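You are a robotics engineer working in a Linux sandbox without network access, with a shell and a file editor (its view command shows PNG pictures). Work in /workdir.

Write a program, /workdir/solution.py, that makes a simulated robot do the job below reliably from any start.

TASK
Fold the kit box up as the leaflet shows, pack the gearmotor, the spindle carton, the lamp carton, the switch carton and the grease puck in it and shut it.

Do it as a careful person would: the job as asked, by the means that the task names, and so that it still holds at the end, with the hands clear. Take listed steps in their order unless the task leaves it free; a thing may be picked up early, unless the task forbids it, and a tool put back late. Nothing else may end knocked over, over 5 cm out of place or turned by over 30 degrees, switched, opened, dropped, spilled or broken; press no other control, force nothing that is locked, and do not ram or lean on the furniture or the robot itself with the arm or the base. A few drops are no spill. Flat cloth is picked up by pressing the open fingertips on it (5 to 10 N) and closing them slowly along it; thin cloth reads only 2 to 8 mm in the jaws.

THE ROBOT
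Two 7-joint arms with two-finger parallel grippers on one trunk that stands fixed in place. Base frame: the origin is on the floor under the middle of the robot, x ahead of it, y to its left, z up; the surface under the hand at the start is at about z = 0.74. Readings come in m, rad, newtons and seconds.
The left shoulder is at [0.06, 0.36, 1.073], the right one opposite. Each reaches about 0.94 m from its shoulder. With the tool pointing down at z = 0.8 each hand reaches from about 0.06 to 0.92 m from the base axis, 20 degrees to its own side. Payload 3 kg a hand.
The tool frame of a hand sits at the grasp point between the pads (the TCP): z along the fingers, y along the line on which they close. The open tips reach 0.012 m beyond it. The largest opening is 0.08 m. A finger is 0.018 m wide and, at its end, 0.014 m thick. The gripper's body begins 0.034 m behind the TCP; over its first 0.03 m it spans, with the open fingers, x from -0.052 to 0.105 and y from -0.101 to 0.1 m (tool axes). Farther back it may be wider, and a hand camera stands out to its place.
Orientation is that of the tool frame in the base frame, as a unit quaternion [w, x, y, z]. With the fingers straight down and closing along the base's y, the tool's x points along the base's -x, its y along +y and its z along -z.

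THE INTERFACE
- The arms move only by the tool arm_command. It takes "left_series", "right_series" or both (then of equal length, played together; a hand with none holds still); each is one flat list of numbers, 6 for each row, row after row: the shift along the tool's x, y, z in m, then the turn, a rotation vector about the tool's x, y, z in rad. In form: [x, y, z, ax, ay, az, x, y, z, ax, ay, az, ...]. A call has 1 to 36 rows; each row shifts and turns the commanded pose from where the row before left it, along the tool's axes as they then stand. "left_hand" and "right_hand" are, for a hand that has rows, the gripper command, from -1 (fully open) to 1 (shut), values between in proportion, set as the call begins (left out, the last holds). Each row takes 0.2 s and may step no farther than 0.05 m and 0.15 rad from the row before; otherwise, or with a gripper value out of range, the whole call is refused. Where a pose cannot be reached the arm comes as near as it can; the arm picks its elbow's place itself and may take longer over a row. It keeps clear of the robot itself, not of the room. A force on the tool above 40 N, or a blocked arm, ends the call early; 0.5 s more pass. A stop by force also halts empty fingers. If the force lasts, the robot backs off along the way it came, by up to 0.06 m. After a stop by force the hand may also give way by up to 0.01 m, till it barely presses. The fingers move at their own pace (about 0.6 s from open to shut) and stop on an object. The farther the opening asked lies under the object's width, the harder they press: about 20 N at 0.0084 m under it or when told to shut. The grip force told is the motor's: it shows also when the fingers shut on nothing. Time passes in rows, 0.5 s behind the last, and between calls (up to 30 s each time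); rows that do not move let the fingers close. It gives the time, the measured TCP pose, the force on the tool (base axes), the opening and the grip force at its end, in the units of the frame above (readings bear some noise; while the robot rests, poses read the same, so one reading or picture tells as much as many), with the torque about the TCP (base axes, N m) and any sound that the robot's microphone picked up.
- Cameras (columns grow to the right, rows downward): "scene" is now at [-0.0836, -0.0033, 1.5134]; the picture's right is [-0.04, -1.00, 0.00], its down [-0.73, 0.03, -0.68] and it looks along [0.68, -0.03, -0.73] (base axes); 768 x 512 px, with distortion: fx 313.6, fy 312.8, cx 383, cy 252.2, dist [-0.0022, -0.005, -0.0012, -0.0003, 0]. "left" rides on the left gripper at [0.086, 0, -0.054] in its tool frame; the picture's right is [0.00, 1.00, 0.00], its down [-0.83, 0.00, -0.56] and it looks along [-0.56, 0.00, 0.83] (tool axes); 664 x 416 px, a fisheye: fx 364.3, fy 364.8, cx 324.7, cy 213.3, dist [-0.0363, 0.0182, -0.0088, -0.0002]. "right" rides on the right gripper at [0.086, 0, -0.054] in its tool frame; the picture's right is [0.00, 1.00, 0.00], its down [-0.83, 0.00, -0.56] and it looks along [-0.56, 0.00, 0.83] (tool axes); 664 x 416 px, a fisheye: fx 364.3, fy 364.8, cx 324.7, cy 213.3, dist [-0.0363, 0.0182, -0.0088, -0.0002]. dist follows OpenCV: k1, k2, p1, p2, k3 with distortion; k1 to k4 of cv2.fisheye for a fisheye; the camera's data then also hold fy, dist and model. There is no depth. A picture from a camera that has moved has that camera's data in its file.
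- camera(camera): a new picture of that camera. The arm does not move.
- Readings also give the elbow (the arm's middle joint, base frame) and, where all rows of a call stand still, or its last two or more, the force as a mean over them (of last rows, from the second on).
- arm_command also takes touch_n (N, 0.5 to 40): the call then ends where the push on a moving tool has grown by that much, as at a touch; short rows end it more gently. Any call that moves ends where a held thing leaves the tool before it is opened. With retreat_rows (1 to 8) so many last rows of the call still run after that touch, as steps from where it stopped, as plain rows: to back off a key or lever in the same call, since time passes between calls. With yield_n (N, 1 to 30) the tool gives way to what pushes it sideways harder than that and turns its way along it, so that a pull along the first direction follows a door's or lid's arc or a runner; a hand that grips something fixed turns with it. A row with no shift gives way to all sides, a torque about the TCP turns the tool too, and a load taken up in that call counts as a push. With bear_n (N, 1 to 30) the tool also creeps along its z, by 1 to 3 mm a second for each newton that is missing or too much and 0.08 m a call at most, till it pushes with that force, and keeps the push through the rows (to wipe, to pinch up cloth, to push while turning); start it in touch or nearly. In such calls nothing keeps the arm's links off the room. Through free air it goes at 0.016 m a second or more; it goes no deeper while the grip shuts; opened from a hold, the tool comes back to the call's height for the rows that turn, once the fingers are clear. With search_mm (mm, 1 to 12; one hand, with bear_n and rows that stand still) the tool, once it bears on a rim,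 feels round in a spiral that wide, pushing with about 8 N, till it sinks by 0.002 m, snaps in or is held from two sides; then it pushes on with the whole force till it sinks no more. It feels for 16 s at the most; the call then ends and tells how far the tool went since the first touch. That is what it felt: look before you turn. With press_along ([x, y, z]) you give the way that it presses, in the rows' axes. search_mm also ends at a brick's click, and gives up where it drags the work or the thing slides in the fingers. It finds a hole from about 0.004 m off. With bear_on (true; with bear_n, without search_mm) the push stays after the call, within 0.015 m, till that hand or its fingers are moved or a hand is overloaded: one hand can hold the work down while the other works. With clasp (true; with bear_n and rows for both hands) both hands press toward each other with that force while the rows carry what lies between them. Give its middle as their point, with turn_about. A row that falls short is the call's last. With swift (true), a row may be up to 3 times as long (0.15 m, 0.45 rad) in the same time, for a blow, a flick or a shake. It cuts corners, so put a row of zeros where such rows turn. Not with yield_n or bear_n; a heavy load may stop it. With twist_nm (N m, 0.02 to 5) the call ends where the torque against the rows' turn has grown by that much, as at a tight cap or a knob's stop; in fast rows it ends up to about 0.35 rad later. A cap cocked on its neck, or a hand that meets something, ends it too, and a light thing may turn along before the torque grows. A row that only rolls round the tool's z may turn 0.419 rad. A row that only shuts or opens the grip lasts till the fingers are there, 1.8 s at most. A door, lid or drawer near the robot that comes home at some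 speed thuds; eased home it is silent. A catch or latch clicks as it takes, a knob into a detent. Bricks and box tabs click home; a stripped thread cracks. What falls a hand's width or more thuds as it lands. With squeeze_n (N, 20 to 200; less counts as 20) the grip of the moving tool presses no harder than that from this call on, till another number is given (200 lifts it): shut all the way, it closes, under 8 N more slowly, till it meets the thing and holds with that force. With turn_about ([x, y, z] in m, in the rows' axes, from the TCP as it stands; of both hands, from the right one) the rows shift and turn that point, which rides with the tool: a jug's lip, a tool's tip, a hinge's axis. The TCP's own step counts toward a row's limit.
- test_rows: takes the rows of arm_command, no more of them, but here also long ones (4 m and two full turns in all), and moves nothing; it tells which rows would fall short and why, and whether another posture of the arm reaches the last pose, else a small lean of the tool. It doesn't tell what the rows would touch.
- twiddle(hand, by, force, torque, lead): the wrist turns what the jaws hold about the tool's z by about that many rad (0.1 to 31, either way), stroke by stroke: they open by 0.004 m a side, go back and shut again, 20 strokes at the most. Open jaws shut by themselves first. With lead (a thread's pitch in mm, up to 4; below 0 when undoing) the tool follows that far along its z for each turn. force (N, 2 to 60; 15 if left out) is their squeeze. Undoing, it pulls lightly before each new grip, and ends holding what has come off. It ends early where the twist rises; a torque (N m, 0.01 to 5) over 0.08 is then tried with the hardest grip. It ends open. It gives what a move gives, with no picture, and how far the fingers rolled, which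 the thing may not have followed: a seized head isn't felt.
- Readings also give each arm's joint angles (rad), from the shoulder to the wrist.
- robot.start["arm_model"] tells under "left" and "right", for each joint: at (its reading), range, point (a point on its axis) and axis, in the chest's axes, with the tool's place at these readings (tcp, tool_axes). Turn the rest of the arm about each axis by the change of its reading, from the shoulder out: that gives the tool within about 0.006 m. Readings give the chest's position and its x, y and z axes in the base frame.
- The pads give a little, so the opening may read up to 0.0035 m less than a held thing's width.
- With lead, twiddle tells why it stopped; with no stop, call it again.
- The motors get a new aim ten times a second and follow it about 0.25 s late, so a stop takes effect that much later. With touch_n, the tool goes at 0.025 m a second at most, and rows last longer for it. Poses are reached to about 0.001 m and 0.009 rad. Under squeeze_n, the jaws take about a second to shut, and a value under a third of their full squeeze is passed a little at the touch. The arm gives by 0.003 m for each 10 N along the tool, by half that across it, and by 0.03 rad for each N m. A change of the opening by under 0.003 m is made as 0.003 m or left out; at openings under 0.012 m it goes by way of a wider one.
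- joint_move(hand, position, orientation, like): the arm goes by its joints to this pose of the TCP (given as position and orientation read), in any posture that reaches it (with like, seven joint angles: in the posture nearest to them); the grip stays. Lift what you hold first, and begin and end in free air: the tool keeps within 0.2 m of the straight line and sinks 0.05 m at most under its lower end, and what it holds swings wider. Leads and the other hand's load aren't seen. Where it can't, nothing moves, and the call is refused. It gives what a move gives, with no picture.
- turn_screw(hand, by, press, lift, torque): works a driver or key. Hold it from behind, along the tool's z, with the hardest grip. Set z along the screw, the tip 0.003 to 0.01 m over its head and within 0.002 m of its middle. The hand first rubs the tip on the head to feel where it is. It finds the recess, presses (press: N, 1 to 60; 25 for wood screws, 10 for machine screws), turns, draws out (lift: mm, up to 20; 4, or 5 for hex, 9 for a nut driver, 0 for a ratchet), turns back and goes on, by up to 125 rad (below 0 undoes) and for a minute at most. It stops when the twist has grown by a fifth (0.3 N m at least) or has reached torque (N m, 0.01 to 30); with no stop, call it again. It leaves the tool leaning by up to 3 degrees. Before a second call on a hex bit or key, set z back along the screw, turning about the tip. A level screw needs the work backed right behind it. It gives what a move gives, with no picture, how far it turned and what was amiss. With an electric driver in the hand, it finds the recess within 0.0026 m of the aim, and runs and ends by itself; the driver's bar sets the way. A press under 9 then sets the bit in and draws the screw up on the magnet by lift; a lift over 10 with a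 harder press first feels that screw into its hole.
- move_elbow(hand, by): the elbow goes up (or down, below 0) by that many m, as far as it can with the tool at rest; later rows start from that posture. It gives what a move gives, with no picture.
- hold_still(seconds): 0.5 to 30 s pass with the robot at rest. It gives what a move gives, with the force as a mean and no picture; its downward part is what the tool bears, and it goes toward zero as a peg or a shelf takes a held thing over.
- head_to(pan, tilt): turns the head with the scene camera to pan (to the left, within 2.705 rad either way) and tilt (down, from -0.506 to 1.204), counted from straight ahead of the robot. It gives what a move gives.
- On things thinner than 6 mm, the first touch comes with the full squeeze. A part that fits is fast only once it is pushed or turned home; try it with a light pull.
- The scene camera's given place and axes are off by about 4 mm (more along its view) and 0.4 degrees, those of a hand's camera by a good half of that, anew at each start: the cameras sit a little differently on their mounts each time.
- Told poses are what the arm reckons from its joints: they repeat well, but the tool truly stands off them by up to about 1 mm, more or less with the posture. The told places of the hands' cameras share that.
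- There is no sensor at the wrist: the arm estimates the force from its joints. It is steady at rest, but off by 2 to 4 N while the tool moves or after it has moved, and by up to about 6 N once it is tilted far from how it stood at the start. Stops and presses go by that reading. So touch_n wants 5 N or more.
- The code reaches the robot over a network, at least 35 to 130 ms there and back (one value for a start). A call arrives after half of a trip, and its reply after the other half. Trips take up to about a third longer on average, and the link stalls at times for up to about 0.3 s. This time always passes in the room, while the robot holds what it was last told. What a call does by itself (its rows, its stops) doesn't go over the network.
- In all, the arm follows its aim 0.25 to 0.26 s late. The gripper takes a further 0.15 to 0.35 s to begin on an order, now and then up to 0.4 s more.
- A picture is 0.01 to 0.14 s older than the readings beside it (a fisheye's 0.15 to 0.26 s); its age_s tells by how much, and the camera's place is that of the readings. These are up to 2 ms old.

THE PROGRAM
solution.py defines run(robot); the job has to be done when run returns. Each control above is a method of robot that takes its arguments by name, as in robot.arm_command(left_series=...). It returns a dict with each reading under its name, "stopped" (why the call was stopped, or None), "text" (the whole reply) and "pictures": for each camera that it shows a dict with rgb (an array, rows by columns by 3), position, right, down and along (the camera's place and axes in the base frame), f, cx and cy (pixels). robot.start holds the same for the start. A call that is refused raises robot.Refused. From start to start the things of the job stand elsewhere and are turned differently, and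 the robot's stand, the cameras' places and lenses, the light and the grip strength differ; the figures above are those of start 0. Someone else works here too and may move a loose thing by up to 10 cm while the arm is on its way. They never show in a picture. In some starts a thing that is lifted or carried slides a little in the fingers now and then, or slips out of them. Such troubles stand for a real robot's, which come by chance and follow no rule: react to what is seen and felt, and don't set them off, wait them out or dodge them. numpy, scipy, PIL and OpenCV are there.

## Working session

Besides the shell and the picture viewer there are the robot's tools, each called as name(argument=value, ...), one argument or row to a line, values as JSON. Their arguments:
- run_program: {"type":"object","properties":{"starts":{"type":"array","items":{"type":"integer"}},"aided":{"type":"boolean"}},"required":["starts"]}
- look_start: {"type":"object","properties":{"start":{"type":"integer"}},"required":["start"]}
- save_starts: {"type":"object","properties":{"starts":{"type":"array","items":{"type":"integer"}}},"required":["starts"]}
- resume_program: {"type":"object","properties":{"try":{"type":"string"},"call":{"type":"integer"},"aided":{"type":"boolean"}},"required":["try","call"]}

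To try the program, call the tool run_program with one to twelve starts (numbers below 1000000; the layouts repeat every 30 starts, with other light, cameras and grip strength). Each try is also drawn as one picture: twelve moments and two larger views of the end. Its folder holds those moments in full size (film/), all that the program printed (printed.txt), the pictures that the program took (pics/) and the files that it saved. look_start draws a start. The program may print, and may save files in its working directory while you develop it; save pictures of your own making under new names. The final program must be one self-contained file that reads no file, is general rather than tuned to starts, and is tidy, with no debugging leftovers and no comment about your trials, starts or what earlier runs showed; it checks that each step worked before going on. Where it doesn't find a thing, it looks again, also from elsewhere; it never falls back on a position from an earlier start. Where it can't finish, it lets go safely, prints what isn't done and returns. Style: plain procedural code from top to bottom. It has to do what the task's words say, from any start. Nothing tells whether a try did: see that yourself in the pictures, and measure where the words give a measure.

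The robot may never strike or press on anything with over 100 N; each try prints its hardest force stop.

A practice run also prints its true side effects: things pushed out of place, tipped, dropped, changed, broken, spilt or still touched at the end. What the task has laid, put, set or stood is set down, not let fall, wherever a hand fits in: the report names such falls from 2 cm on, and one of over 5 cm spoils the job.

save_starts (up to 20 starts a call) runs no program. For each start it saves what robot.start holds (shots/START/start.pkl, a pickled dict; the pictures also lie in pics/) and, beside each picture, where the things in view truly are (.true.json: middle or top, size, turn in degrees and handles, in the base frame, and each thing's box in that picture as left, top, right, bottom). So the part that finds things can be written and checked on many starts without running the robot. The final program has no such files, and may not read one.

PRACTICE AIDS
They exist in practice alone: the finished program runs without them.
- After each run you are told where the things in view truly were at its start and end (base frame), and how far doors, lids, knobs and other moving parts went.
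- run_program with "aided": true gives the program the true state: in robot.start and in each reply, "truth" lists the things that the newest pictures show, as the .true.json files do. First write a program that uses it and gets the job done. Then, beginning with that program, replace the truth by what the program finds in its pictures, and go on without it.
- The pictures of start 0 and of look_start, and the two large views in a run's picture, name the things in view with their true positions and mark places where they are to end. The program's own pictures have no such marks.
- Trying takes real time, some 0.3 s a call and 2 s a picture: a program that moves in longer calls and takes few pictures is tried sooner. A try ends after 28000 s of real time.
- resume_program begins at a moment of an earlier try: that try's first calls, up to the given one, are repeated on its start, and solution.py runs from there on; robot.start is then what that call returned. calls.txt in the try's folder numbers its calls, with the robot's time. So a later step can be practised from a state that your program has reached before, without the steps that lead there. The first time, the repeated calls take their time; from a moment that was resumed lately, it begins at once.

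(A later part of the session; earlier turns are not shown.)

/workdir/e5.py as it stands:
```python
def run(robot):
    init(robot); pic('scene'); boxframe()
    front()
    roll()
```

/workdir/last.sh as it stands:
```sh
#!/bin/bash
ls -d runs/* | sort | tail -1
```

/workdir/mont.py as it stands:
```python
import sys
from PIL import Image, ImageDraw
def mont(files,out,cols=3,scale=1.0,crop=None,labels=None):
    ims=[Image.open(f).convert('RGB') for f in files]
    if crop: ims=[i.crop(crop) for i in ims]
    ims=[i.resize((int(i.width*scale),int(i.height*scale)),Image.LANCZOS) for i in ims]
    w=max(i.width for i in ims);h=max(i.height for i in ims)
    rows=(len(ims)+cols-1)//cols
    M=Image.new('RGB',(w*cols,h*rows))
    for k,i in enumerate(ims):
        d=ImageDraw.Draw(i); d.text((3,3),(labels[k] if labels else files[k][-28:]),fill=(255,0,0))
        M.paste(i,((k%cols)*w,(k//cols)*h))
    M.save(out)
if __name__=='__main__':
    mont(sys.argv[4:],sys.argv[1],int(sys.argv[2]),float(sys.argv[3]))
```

```bash
cd /workdir; wc -l lib.py steps.py e5.py; cat lib.py
```

```text
  128 lib.py
  121 steps.py
    4 e5.py
  253 total
import numpy as np, pickle, json
from scipy.spatial.transform import Rotation as Rot
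from PIL import Image
np.set_printoptions(precision=4,suppress=True,linewidth=200)
S={}
HANDS=('left','right')
LOG=open('log.txt','w')
JL=open('joints.txt','w')
def log(*a):
    print(*a,file=LOG,flush=True)
def Rx(a): return Rot.from_euler('x',a,degrees=True).as_matrix()
def Ry(a): return Rot.from_euler('y',a,degrees=True).as_matrix()
def Rz(a): return Rot.from_euler('z',a,degrees=True).as_matrix()
DOWN=np.diag([-1.,1,-1])
def sin(a): return np.sin(np.radians(a))
def cos(a): return np.cos(np.radians(a))
def meas(h):
    r=S['r']; q=r[h+'_orientation']
    return np.array(r[h+'_position'],float), Rot.from_quat([q[1],q[2],q[3],q[0]]).as_matrix()
def init(robot):
    S['robot']=robot; S['r']=robot.start; S['cmd']={h:meas(h) for h in HANDS}
    S['T']={}; S['chg']=0.8; S['n']=0; truth(robot.start)
    S['B']=(np.zeros(3),np.eye(3))
def truth(r):
    for t in r.get('truth') or []: S['T'][t['name']]=t
def setbox(x,y,yaw):
    flip=cos(yaw)<0
    S['B']=(np.array([x,y,0.74]),Rz(yaw)@np.diag([-1. if flip else 1,1,1])); S['flip']=flip
    S['F'],S['L']=('left','right') if flip else ('right','left')
def boxframe():
    b=S['T']['kit box']; setbox(b['centre'][0],b['centre'][1],b['yaw']); log('boxframe',b['centre'],b['yaw'])
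def W(p,R=None):
    o,B=S['B']; P=o+B@(np.array(p,float)/1000)
    return P if R is None else (P,B@R@np.diag([1,np.linalg.det(B),1]))
def toB(P):
    o,B=S['B']; return B.T@(np.array(P)-o)*1000
def ori(yaw,lx=0,ly=0): return Ry(lx)@Rx(-ly)@Rz(yaw)@DOWN
def yaw_of(h,R):
    y=R[:,1]; a=np.degrees(np.arctan2(-y[0],y[1]))
    return (a+120)%360-120 if h=='right' else (a+240)%360-240
def via(h,a,b):
    ya,yb=yaw_of(h,a[1]),yaw_of(h,b[1])
    return ((a[0]+b[0])/2,Rz((ya+yb)/2)@DOWN) if abs(ya-yb)>100 else blend(a,b,0.5)
def travel(zs=110,**k):
    goal={h:k.pop(h) for h in HANDS if h in k}; ways={}
    for h,b in goal.items():
        a=S['cmd'][h]; z=0.74+zs/1000
        a1=(np.r_[a[0][:2],max(a[0][2],z)],a[1]); b1=(np.r_[b[0][:2],max(b[0][2],z)],b[1])
        m=via(h,a1,b1); m=(m[0]+[0,(0.06 if h=='left' else -0.06)*(len(goal)>1),0],m[1])
        ways[h]=[a1,m,b1,b]
    return move(**ways,**k)
def blend(a,b,t):
    rv=Rot.from_matrix(a[1].T@b[1]).as_rotvec()
    return (a[0]+(b[0]-a[0])*t,a[1]@Rot.from_rotvec(rv*t).as_matrix())
def nsteps(a,b,step,rstep):
    return int(max(1,np.ceil(np.linalg.norm(b[0]-a[0])/step-1e-6),np.ceil(Rot.from_matrix(a[1].T@b[1]).magnitude()/rstep-1e-6)))
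def plan(start,ways,step,rstep):
    n=max(len(w) for w in ways.values()); a=dict(start); P={h:[] for h in ways}
    for i in range(n):
        b={h:w[min(i,len(w)-1)] for h,w in ways.items()}
        k=max(nsteps(a[h],b[h],step,rstep) for h in ways)
        for h in ways: P[h]+=[blend(a[h],b[h],(j+1)/k) for j in range(k)]
        a=b
    return P
def rows(a,path):
    out=[]
    for b in path:
        out+=list(a[1].T@(b[0]-a[0]))+list(Rot.from_matrix(a[1].T@b[1]).as_rotvec()); a=b
    return [float(x) for x in out]
def report(tag,hs):
    r=S['r']; print(json.dumps([S['n'],tag,r['left_joint angles'],r['right_joint angles'],'other arm' in r['text'],r['left_width'],r['right_width']],default=lambda a:a.tolist()),file=JL,flush=True)
    s=f"[{S['n']}] {tag} t={r['time']:.1f}"
    for h in hs:
        p,R=meas(h); c=S['cmd'][h]
        s+=f" {h[0]}: p={np.round(toB(p),1)} e={np.round(S['B'][1].T@(p-c[0])*1e3,1)} a={np.degrees(Rot.from_matrix(R@c[1].T).magnitude()):.1f} F={np.round(S['B'][1].T@np.array(r[h+'_ft_force'])).astype(int)} w={r[h+'_width']*1e3:.1f}"
    if r['stopped']: s+=' STOP '+str(r['stopped'])[:90]
    extra=[l for l in r['text'].split('\n') if not l.startswith(('time','left_','right_','chest','head','left joints','right joints','truth','pictures','stop'))]
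    log(s,' '.join(extra)[:300])
def move(left=None,right=None,step=0.04,rstep=0.13,tag='',retry=3,**k):
    import re
    S['tag']=tag or S.get('tag','')
    ways={h:(w if isinstance(w,list) else [w]) for h,w in (('left',left),('right',right)) if w is not None}
    P=plan(S['cmd'],ways,step,rstep)
    while len(next(iter(P.values()))):
        old=dict(S['cmd'])
        S['r']=S['robot'].arm_command(**{h+'_series':rows(S['cmd'][h],P[h][:36]) for h in P},**k); S['n']+=1; truth(S['r'])
        for h in P: S['cmd'][h]=P[h][:36][-1]
        report(tag,P)
        if S['r']['stopped']:
            for h in HANDS: S['cmd'][h]=meas(h)
            if retry==0 or 'touch_n' in k: break
            retry-=1
            m=re.search(r'row (\d+)',S['r']['stopped']); i=max(0,int(m.group(1))-3) if m else 0
            ways={h:(P[h][i:] if h in P else [old[h]]) for h in HANDS}
            P=plan(S['cmd'],ways,min(step,0.01),rstep); continue
        if 'bear_n' in k or 'yield_n' in k:
            for h in P: S['cmd'][h]=meas(h)
        if 'out of reach' in S['r']['text']:
            log('SHORT')
            for h in P: S['cmd'][h]=meas(h)
            break
        P={h:P[h][36:] for h in P}
    return S['r']
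def test(left=None,right=None,step=0.01,rstep=0.13):
    ways={h:(w if isinstance(w,list) else [w]) for h,w in (('left',left),('right',right)) if w is not None}
    P=plan(S['cmd'],ways,step,rstep)
    r=S['robot'].test_rows(**{h+'_series':rows(S['cmd'][h],P[h]) for h in P}); S['n']+=1
    return r,P
def pic(c,name=None):
    r=S['robot'].camera(camera=c); S['n']+=1; truth(r); p=r['pictures'][c]
    name=name or f"p{S['n']}"
    if not S.get('dry'):
        Image.fromarray(p['rgb']).save(name+'.png')
        json.dump({k:(v.tolist() if hasattr(v,'tolist') else v) for k,v in p.items() if k!='rgb'},open(name+'.json','w'))
    tr=r.get('truth') or []; last=S.setdefault('last',{})
    log(f"[{S['n']}] pic {c}:",', '.join(f"{short(t['name'])}={t['now']:.0f}" for t in tr if 'now' in t and abs(t['now']-last.get(t['name'],0))>=S.get('chg',0)),*[f"box {np.round(toB(t['centre']),1)} yaw {t['yaw']} tilt {t['tilt']}" for t in tr if t['name']=='kit box'])
    last.update({t['name']:t['now'] for t in tr if 'now' in t and abs(t['now']-last.get(t['name'],0))>=S.get('chg',0)})
    return p
def short(n): return ''.join(w[0] for w in n.split()[2:]).upper()
def still(h,n=1,tag='still',**k):
    return move(**{h:[S['cmd'][h]]*n},tag=tag,**k)
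def lookat(cam,target):
    cam=W(cam); al=W(target)-cam; al/=np.linalg.norm(al)
    right=-np.cross(al,(0,0,1)); right/=np.linalg.norm(right); down=np.cross(al,right)
    C=np.array([[0,1,0],[-0.8258,0,-0.564],[-0.564,0,0.8258]]).T
    R=np.array([right,down,al]).T@C.T
    u,_,v=np.linalg.svd(R);R=u@v
    return cam-R@np.array([0.086,0,-0.054]),R
```

```bash
cd /workdir; cat steps.py; cat e5.py; cat lg.sh; cat m.py
```

```text
UP=np.array([0,0,1.])
def grip(w): return 1-w/40
def vec(d): return np.array([cos(d),sin(d),0])
def corner(R,d,w=0):
    """the part of the fingertips (tool mm) that lies farthest along d (box axes)"""
    V=np.array([[x,y*(w/2+13.5),12] for x in (-9,9) for y in (-1,1)]); s=V@(R.T@d)
    return V[s>s.max()-0.3].mean(0)
def at(point,R,local): return W(np.array(point,float)-R@local,R)
def where(h,local):
    p,R=meas(h); return toB(p+R@(local*[1,np.linalg.det(S['B'][1]),1])/1000)
def holder(x,y,R,w=0):
    c=corner(R,-UP,w)
    return dict(pose=lambda z,s=0:at(np.array([x,y,3.+z])+s,R,c),c=c,w=w)
def fold(p,h,H,d,hinge,L,across,R,to,R2=None,w=0,lift=45,depth=10,press=3,dwell=0,radial=6,hold=11,stay=False,zs=100):
    """edge lift and push over; d: outward direction"""
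    u=vec(d); v=np.array([0,across,0]) if abs(u[0])>.5 else np.array([across,0,0]); R2=R if R2 is None else R2
    c=corner(R,-UP-0.3*u,w); e=hinge+L
    if w: c[1]=np.sign(-(R.T@u)[1])*(w/2+13.5)
    P=lambda o,z,R=R:at(u*o+v+UP*z,R,c)
    travel(zs,**{p:P(e+5,8),h:H['pose'](6),p+'_hand':grip(w),h+'_hand':grip(H['w'])},tag='to edge')
    move(**{p:P(e+5,-1.2),h:H['pose'](-hold)},step=0.003,tag='hold')
    h0=where(h,H['c']); z0=where(p,c)[2]; zc=z0+0.7
    move(**{p:[P(e+5,zc+1),P(e+4,zc),P(e-radial*.9,zc)]},step=0.003,tag='catch')
    zc-=where(p,c)[2]-z0-0.4
    move(**{p:P(e-radial*2,zc)},step=0.003,tag='catch')
    q=where(p,c); o=q@u; sh=(where(h,H['c'])-h0)@u; dz=zc-q[2]; log('edge',round(o-e,1),'holder',round(sh,1),'z0',round(z0,1),'z',round(q[2],1),'dz',round(dz,1))
    bite=o-(e-radial*2); hz=o-L
    def T(th):
        t=np.interp(th,[0,10],[0,2.6*48/L])
        return P(hz+(L-bite)*cos(th)-t*sin(th)-sh*(1-cos(th)),q[2]+dz*cos(th)+(L-bite*.8)*sin(th)+t*cos(th))
    rest=0.54*lift-3
    if S.get('dbg'):
        last=0
        for a in S['dbg']: move(**{p:[T(b) for b in np.linspace(last,a,4)[1:]]},step=0.004,tag=f'T{a}'); pic(p); last=a
        raise SystemExit
    move(**{p:[T(a) for a in np.linspace(0,lift,9)]},step=0.004,tag='lift')
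    pic(p)
    hz-=sh
    back=[T(a) for a in np.linspace(lift,rest,4)[1:]]+[P(hz+L*cos(rest)+6,L*sin(rest)+1),P(hz+L*cos(rest)+6,max(2,L*sin(rest)-depth),R2)]
    move(**{p:back},step=0.006,tag='ease'); pic(p)
    tau=np.degrees(np.arcsin(-R2[:,2]@u))
    def U(th,lead=None):
        n=-u*sin(th)+UP*cos(th); ev=u*cos(th)+UP*sin(th)
        t=np.interp(th,[rest,rest+15,110,150],[0,2.5,3,2]) if lead is None else lead
        r=L-np.interp(th,[rest-1,rest+3,60,90],[0,press,press,0])*(lead is None)
        q=u*hz+v+UP*1.5+(t-1.5)*n+(r*ev-depth*(u*sin(tau)+UP*cos(tau)) if th<90-tau else (r-depth)*ev)
        q[2]=max(q[2],2)
        return at(q,R2,c)
    move(**{p:[U(a) for a in list(np.arange(rest,to,5))+[to]]},step=0.005,tag='over')
    pic(p)
    if dwell: S['robot'].hold_still(seconds=dwell); S['n']+=1; pic(p)
    if stay: return U
    rest=0.54*to-3
    move(**{p:[U(a,-1) for a in np.arange(to-10,rest-8,-10)]+[P(hz+L*cos(rest)+16,L*sin(rest)+3,R2)]},step=0.01,tag='back')
    move(**{h:[H['pose'](4),H['pose'](20)]},step=0.01,tag='let go'); pic(p)
def sides():
    F,L=S['F'],S['L']
    fold(F,L,holder(-59,15,ori(-30,-18,9)),0,96.5,48,-15,ori(0,-3,-15),148,ori(20,14,-15)); boxframe()
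    fold(L,F,holder(52,-18,ori(180,17,-15)),180,96.5,48,18,ori(0,3,13),148,ori(0,-14,13)); boxframe()
def ear(p,sx,sy,to=165):
    def A(f,up=0):
        lean=np.interp(f,[30,90,130],[10,4,0]); z=np.interp(f,[30,80],[12,27]); r=np.interp(f,[0,90,160],[36,38,32]); side=np.interp(f,[60,150],[82,72])
        R=ori(0,sx*lean,sy*np.interp(f,[0,60,130],[10,10,4]))
        e=np.array([-sx*sin(f),sy*cos(f),0]); n=np.array([-sx*cos(f),-sy*sin(f),0])
        c=np.array([0,0,12.]); reach=(R@(corner(R,n)-c))@n
        return at(np.array([sx*(96.5+z*cos(side)/sin(side)),sy*98.2,z+up])+r*e-(reach+0.5)*n,R,c)
    travel(90,**{p:A(-35),p+'_hand':1},tag='to ear')
    move(**{p:[A(f) for f in range(-15,46,15)]},step=0.008,tag='sweep'); pic(p)
    move(**{p:[A(f) for f in list(range(60,to,15))+[to]]},step=0.008,tag='sweep'); pic(p)
    move(**{p:[A(f) for f in (150,130,110,90,70)]+[A(70,50)]},step=0.015,tag='off'); pic(p)
def ears():
    F,L=S['F'],S['L']
    for p,h,sy,H in ((L,F,1,holder(0,-150,ori(0),80)),(F,L,-1,holder(0,160,ori(0),80))):
        travel(90,**{h:H['pose'](6),p:W([0,sy*190,100],ori(0)),h+'_hand':-1},tag='to hold')
        move(**{h:H['pose'](-9)},step=0.004,tag='hold')
        for sx in (1,-1): ear(p,sx,sy)
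        move(**{h:[H['pose'](4),H['pose'](20)]},step=0.01,tag='let go'); pic('scene'); boxframe()

def front(w=20):
    F,L=S['F'],S['L']; H=holder(0,15,ori(0,0,10)); Lc=102.2
    def P(y,z,R,sx=1,up=0):
        c=corner(R,np.array([sx,1,-1.]),w)-[0,0,up]
        return at([sx*(w/2+13.5),y,z],R,c)
    R0=ori(100,0,2); e=-203.7; c=corner(R0,np.array([1,1,-1.]),w)
    travel(100,**{F:P(e-5,8,R0),L:H['pose'](6),F+'_hand':grip(w),L+'_hand':1},tag='to edge')
    move(**{F:P(e-5,-1.2,R0),L:H['pose'](-11)},step=0.003,tag='hold')
    h0=where(L,H['c']); z0=where(F,c)[2]
    move(**{F:[P(e-5,z0+1.5,R0),P(e-4,z0+.7,R0),P(e+7,z0+.7,R0)]},step=0.003,tag='catch')
    q=where(F,c); hy=q[1]+Lc; log('edge',q[1]-e,'z',q[2],'holder',where(L,H['c'])[1]-h0[1])
    def C(th,I): return hy-(Lc-I)*cos(th),1+(Lc-I)*sin(th)
    move(**{F:[P(*C(a,4.5),ori(100,-np.interp(a,[2,13],[0,20]),2)) for a in np.linspace(0,13,7)]},step=0.004,tag='lift'); pic(F)
    R1=ori(84,-20,0)
    move(**{F:[P(*C(13,4.5),R1,-1,16)]},step=0.004,rstep=0.05,tag='walk'); pic(F)
    for A in ((15,20,25,30),(35,40,45,50,55,60,65)):
        move(**{F:[P(*C(a,np.interp(a,[13,30],[5,8])),ori(np.interp(a,[13,40],[84,88]),np.interp(a,[13,40],[-20,-8]),np.interp(a,[15,35],[0,-20])),-1,16) for a in A]},step=0.006,tag='raise'); pic(F)
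    R2=ori(88,-8,-20)
    move(**{F:[P(*C(a,2),R2,-1,16) for a in (55,45,35,26)]+[P(*C(24,-14),R2,-1,16)]},step=0.01,tag='back')
    move(**{L:[H['pose'](4),H['pose'](20)]},step=0.01,tag='let go'); pic(F); boxframe()
def roll(w=44):
    F,L=S['F'],S['L']
    H=holder(0,165,ori(0),80)
    def A(q,n,lean):
        R=ori(0,0,-lean); V=np.array([[0,w/2,12],[0,w/2+13.5,12]]); s=V@(R.T@n); c=V.mean(0)
        return at(q-(s.max()-s.mean())*n,R,c)
    def U(th):
        e=np.array([0,-cos(th),sin(th)]); n=np.array([0,sin(th),cos(th)]); R=ori(0,0,-15)
        q=np.array([0,-101.5,1.5])+1.5*n+(102*e-10*np.array([0,-sin(15),cos(15)]) if th<75 else 92*e)
        return at(q,R,np.array([0,w/2+13.5,12]))
    def V(ps):
        e=np.array([0,sin(ps),cos(ps)]); n=np.array([0,cos(ps),-sin(ps)])
        q=np.array([0,-101.5+6.9*sin(ps/2),49.6+6.9*cos(ps/2)])+np.interp(ps,[0,50,100],[38,33,27])*e+2*n
        return A(q,n,np.interp(ps,[70,125],[15,6]))
    travel(110,**{L:H['pose'](6),F:U(18),L+'_hand':-1,F+'_hand':grip(w)},tag='to roll')
    move(**{L:H['pose'](-9)},step=0.004,tag='hold')
    move(**{F:[U(a) for a in range(25,91,5)]},step=0.01,tag='up'); pic(F)
    for a,b in ((10,41),(50,71),(80,101),(110,121)):
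        move(**{F:[V(p) for p in range(a,b,10)]},step=0.006,tag='roll'); pic(F)
    move(**{F:W([0,-98,34],ori(0))},step=0.005,tag='down'); pic(F)
    move(**{F:W([0,-98,34],ori(0)),F+'_hand':1},tag='pinch'); pic(F)
    move(**{F:[W([0,-98,34],ori(0))]*3+[W([0,-98,90],ori(0))],F+'_hand':grip(30)},step=0.02,tag='open'); pic(F)
    move(**{L:[H['pose'](4),H['pose'](80)]},step=0.01,tag='let go'); pic(F); pic(L); pic('scene')
def run(robot):
    init(robot); pic('scene'); boxframe()
    front()
    roll()
#!/bin/bash
cut -c1-${1:-190} $(/workdir/last.sh)/log.txt | grep -v "\] to \|let go\|\] back t\|off t" | sed -E 's/ t=[0-9.]+//; s/ a=[0-9.]+//g; s/\[ +/[/g; s/  +/ /g; s/ tilt 0//; s/ w=0.0//g'
import sys,glob,os
from mont import mont
# usage: m.py cols scale name1 name2 ... (call numbers or saved names; last run or R=dir)
R=os.environ.get('R') or sorted(glob.glob('/workdir/runs/*'))[-1]
f=[]
for a in sys.argv[3:]:
    g=sorted(glob.glob(f'{R}/p{int(a)}.png')) if a.isdigit() else sorted(glob.glob(f'{R}/{a}.png'))
    if not g: print('missing',a)
    f+=g
if os.path.exists('/workdir/v/a.png'): os.remove('/workdir/v/a.png')
mont(f,'/workdir/v/a.png',int(sys.argv[1]),float(sys.argv[2]))
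```

resume_program(
  try="031_start4",
  call=57,
  aided=true,
)

```text
start 4: the program ran to its end; ended at 178 s after 46 calls; force stops 12, the hardest at 53 N; side effects: kit box inner is still touched; picture: runs/037_start4/film.png
truly, at the start (base frame, m): kit box middle [0.568, -0.111, 0.741], turned 3.0 degrees; gearmotor middle [0.458, 0.394, 0.756], turned -148.0 degrees; kit box inside top [0.568, -0.11, 0.743], turned 3.0 degrees; spindle carton middle [0.526, -0.386, 0.757], turned -97.0 degrees; lamp carton middle [0.575, -0.473, 0.756], turned -122.0 degrees; switch carton middle [0.801, -0.406, 0.751], turned 125.0 degrees; grease puck middle [0.662, 0.34, 0.755], turned 50.0 degrees; kit box left front ear middle [0.453, -0.244, 0.741], turned to -0.0 degrees (shut 90.0, open 0.0); kit box inner wall middle [0.576, -0.291, 0.741], turned to 0.0 degrees (shut 90.0, open 0.0); kit box wall top middle [0.575, -0.264, 0.741], turned to 0.0 degrees (shut 90.0, open 0.0); kit box front wall middle [0.574, -0.237, 0.741], turned to -0.0 degrees (shut 90.0, open 0.0); kit box left back ear middle [0.441, 0.008, 0.741], turned to 0.0 degrees (shut 90.0, open 0.0); kit box left lid wing middle [0.445, 0.133, 0.741], turned to 0.0 degrees (shut 90.0, open 0.0); kit box left side middle [0.447, -0.117, 0.741], turned to 0.0 degrees (shut 90.0, open 0.0); kit box back wall middle [0.562, 0.014, 0.741], turned to -0.0 degrees (shut 90.0, open 0.0); kit box lid middle [0.556, 0.135, 0.741], turned to 0.0 degrees (shut 90.0, open 0.0)
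truly, at the end (base frame, m): kit box middle [0.582, -0.099, 0.741], turned 3.0 degrees; gearmotor middle [0.458, 0.394, 0.756], turned -148.0 degrees; kit box inside top [0.582, -0.097, 0.743], turned 3.0 degrees; spindle carton middle [0.526, -0.386, 0.757], turned -97.0 degrees; lamp carton middle [0.575, -0.473, 0.756], turned -122.0 degrees; switch carton middle [0.801, -0.406, 0.751], turned 125.0 degrees; grease puck middle [0.662, 0.34, 0.755], turned 50.0 degrees; kit box wall top middle [0.588, -0.202, 0.79], turned to 85.9 degrees (shut 90.0, open 0.0); kit box inner wall middle [0.586, -0.175, 0.791], turned to 9.1 degrees (shut 90.0, open 0.0); kit box front wall middle [0.588, -0.203, 0.766], turned to 83.3 degrees (shut 90.0, open 0.0); kit box left front ear middle [0.519, -0.197, 0.767], turned to 98.3 degrees (shut 90.0, open 0.0); kit box right front ear middle [0.656, -0.19, 0.767], turned to 95.3 degrees (shut 90.0, open 0.0); kit box back wall middle [0.574, 0.027, 0.741], turned to -0.0 degrees (shut 90.0, open 0.0); kit box left back ear middle [0.505, -0.002, 0.767], turned to 84.2 degrees (shut 90.0, open 0.0); kit box right back ear middle [0.646, 0.006, 0.767], turned to 84.4 degrees (shut 90.0, open 0.0); kit box lid middle [0.567, 0.147, 0.741], turned to 0.0 degrees (shut 90.0, open 0.0)
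truly, parts that move: kit box left front ear turns from 90 (shut) to 0 (open) degrees: -0 at the start, -0 to 138.9 on the way, 98.3 at the end; kit box inner wall turns from 90 (shut) to 0 (open) degrees: 0 at the start, 0 to 15.7 on the way, 9.1 at the end; kit box wall top turns from 90 (shut) to 0 (open) degrees: 0 at the start, -0.1 to 90.4 on the way, 85.9 at the end; kit box front wall turns from 90 (shut) to 0 (open) degrees: -0 at the start, -0 to 100.4 on the way, 83.3 at the end; kit box left back ear turns from 90 (shut) to 0 (open) degrees: 0 at the start, 0 to 84.9 on the way, 84.2 at the end; kit box left lid wing turns from 90 (shut) to 0 (open) degrees: 0 at the start, 0 to 0.1 on the way, 0.1 at the end; kit box left side turns from 90 (shut) to 0 (open) degrees: 0 at the start, 0 to 63.2 on the way, 63.2 at the end; kit box back wall turns from 90 (shut) to 0 (open) degrees: -0 at the start, -0 to 1.2 on the way, -0 at the end
```

```bash
cd /workdir; ./lg.sh 230; ls runs/037_start4/*.png
```

```text
[1] pic scene: LFE=86, RBE=85, LBE=85, LS=63 box [570. -114. 741.] yaw 1.0
boxframe [0.57, -0.114, 0.741] 1.0
[3] hold l: p=[-0.1 3.7 15.6] e=[-0.1 -0.1 9.4] F=[-4 4 16] r: p=[1.7 -220.3 12.4] e=[-0.3 1. 1.2] F=[1 0 4] w=19.8 
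[4] catch r: p=[1.9 -213.5 13.5] e=[-0. -4.2 0.3] F=[0 -11 3] w=19.8 
edge 2.51599640971736 z 1.0834664516767845 holder 0.3252136411379709
[5] lift r: p=[-1.1 -209.8 28.2] e=[-0. -3.1 0.9] F=[1 -7 3] w=19.8 
[6] pic right: IW=6, WT=7, FW=6, RS=64 box [1. 1. 1.] yaw 1.0
[7] walk r: p=[-1.4 -209.1 27.6] e=[-0.4 -3.5 0.7] F=[-2 -12 4] w=20.1 
[8] pic right: IW=8, WT=8, FW=5 box [2. 1. 1.] yaw 2.0
[9] raise r: p=[0.4 -191.4 46.7] e=[0.1 -1.9 0.1] F=[1 -4 4] w=19.8 
[10] pic right: IW=14, WT=29, FW=9, RFE=84 box [2. 2. 1.] yaw 2.0
[11] raise r: p=[0. -147.2 83.2] e=[-0.4 -0.6 0.6] F=[2 -2 2] w=20.1 
[12] pic right: IW=11, FW=50 box [2. 2. 1.] yaw 2.0
[15] pic right: IW=3, WT=14, FW=22 box [1. 1. 1.] yaw 1.0
boxframe [0.571, -0.113, 0.741] 1.0
[17] hold l: p=[-0.1 164.5 15.3] e=[-0.1 -0.5 9.3] F=[-5 5 16] w=79.9 
[18] up r: p=[-0.6 -137. 96.6] e=[-0.6 0.4 0.7] F=[1 0 2] w=43.9 
[19] pic right: IW=7, BW=1, WT=22, FW=78 box [0. 0. 4.] yaw 1.0 tilt 1
[20] roll r: p=[-1. -109.4 88. ] e=[-1. 0.2 0.5] F=[3 -2 1] w=43.9 
[21] pic right: FW=98, LFE=109, RFE=110 box [0. 0. 2.] yaw 1.0
[22] roll r: p=[0. -97. 72.3] e=[0. 2.2 3.8] F=[-2 2 9] w=44.6 
[23] pic right: WT=36, IW=15, BW=0, FW=100, LFE=124, RFE=124 box [0. 0. 1.] yaw 1.0
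[24] roll r: p=[0.5 -95.6 63.9] e=[0.5 4.4 7.5] F=[-3 5 16] w=45.2 
[25] pic right: WT=53, IW=16, LFE=136, RFE=136 box [0. 0. 1.] yaw 1.0
[26] roll r: p=[0.8 -95.1 64.3] e=[0.8 6. 14.5] F=[-7 8 32] w=45.5 
[27] pic right: WT=55, LFE=139, RFE=139 box [0. 0. 1.] yaw 1.0
[28] down r: p=[2.8 -94.1 66.5] e=[2.8 3.9 32.5] F=[3 2 10] w=44.6 STOP stopped in row 2 (right hand): the force on the tool passed its limit at 49 N (the reading 
[29] down l: p=[1.5 163.6 15.3] e=[1.5 -1.4 9.3] F=[-1 2 4] w=79.9 r: p=[4.5 -93.8 67.9] e=[4.5 4.2 33.9] F=[2 0 8] w=44.2 STOP stopped in row 6 (right hand): the force on the tool passed its limit 
[30] down l: p=[3.2 164.3 15.3] e=[3.2 -0.7 9.3] F=[0 4 4] w=79.9 r: p=[6.5 -95.5 67.2] e=[6.5 2.5 33.2] F=[2 2 6] w=58.4 STOP stopped in row 6 (right hand): the force on the tool passed its limit at 
[31] down l: p=[3.4 163. 15.6] e=[3.4 -2. 9.6] F=[0 1 3] w=79.9 r: p=[7.8 -93.2 66.1] e=[7.8 4.8 32.1] F=[5 1 4] w=48.2 STOP stopped in row 6 (right hand): the force on the tool passed its limit at 
[32] pic right: WT=62, IW=12, FW=95, LFE=128, RFE=127 box [7.1 4.9 1. ] yaw 2.0
[33] pinch r: p=[8.5 -90.7 68. ] e=[8.5 7.3 34. ] F=[1 2 9] w=6.6 STOP stopped in row 1 (right hand): the force on the tool passed its limit at 44 N (the reading 
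[34] pinch l: p=[3.5 163.3 15.5] e=[0.1 0.3 -0.1] F=[1 1 1] w=79.9 r: p=[9.3 -91.9 65.1] e=[9.3 6.1 31.1] F=[-1 -1 7] w=27.1 STOP stopped in row 4 (right hand): the force on the tool passed its limit
[35] pinch l: p=[2.7 163.3 15.5] e=[-0.7 0.3 -0.1] F=[0 1 0] w=79.9 r: p=[9.3 -93.6 64.5] e=[9.3 4.4 30.5] F=[0 1 6] STOP stopped in row 4 (right hand): the force on the tool passed its limit at 
[36] pinch l: p=[3.9 163.4 15.3] e=[0.4 0.4 -0.3] F=[0 2 0] w=79.9 r: p=[10.3 -94.2 64.3] e=[10.3 3.8 30.3] F=[1 -1 7] STOP stopped in row 4 (right hand): the force on the tool passed its limit 
[37] pic right: WT=90, IW=8, FW=73, LFE=104, RFE=102 box [10.2 11.8 1. ] yaw 2.0
[38] open r: p=[9.9 -94.3 63.8] e=[9.9 3.7 -26.2] F=[0 1 9] w=30.0 STOP stopped in row 3 (right hand): the force on the tool passed its limit at 40 N (the reading 
[39] open l: p=[3.9 163.8 15.4] e=[0. 0.4 0.1] F=[0 1 -1] w=79.9 r: p=[11.7 -92.9 63.6] e=[11.7 5.1 -26.4] F=[2 2 6] w=30.0 STOP stopped in row 4 (right hand): the force on the tool passed its limit 
[40] open l: p=[4. 164. 15.4] e=[0.1 0.6 0.1] F=[0 1 -2] w=79.9 r: p=[12.1 -92.2 63.9] e=[12.1 5.8 -26.1] F=[-1 2 11] w=30.0 STOP stopped in row 4 (right hand): the force on the tool passed its lim
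[41] open l: p=[3.8 163.3 16. ] e=[-0. -0.1 0.7] F=[0 1 -2] w=79.9 r: p=[12.7 -94.1 63.8] e=[12.7 3.9 -26.2] F=[0 2 11] w=30.0 STOP stopped in row 4 (right hand): the force on the tool passed its 
[42] pic right: WT=85, IW=9, FW=83, LFE=98, RFE=95 box [11.2 13.8 1. ] yaw 3.0
[44] pic right: WT=86 box [11.2 13.8 1. ] yaw 3.0
[45] pic left: box [11.2 13.8 1. ] yaw 3.0
[46] pic scene: box [11.2 13.8 1. ] yaw 3.0
runs/037_start4/film.png
runs/037_start4/p1.png
runs/037_start4/p10.png
runs/037_start4/p12.png
runs/037_start4/p15.png
runs/037_start4/p19.png
runs/037_start4/p21.png
runs/037_start4/p23.png
runs/037_start4/p25.png
runs/037_start4/p27.png
runs/037_start4/p32.png
runs/037_start4/p37.png
runs/037_start4/p42.png
runs/037_start4/p44.png
runs/037_start4/p45.png
runs/037_start4/p46.png
runs/037_start4/p6.png
runs/037_start4/p8.png
```

```bash
cd /workdir; python3 m.py 3 0.75 12 19 21 23 25 27 32 44 45
```

```text
(no output)
```

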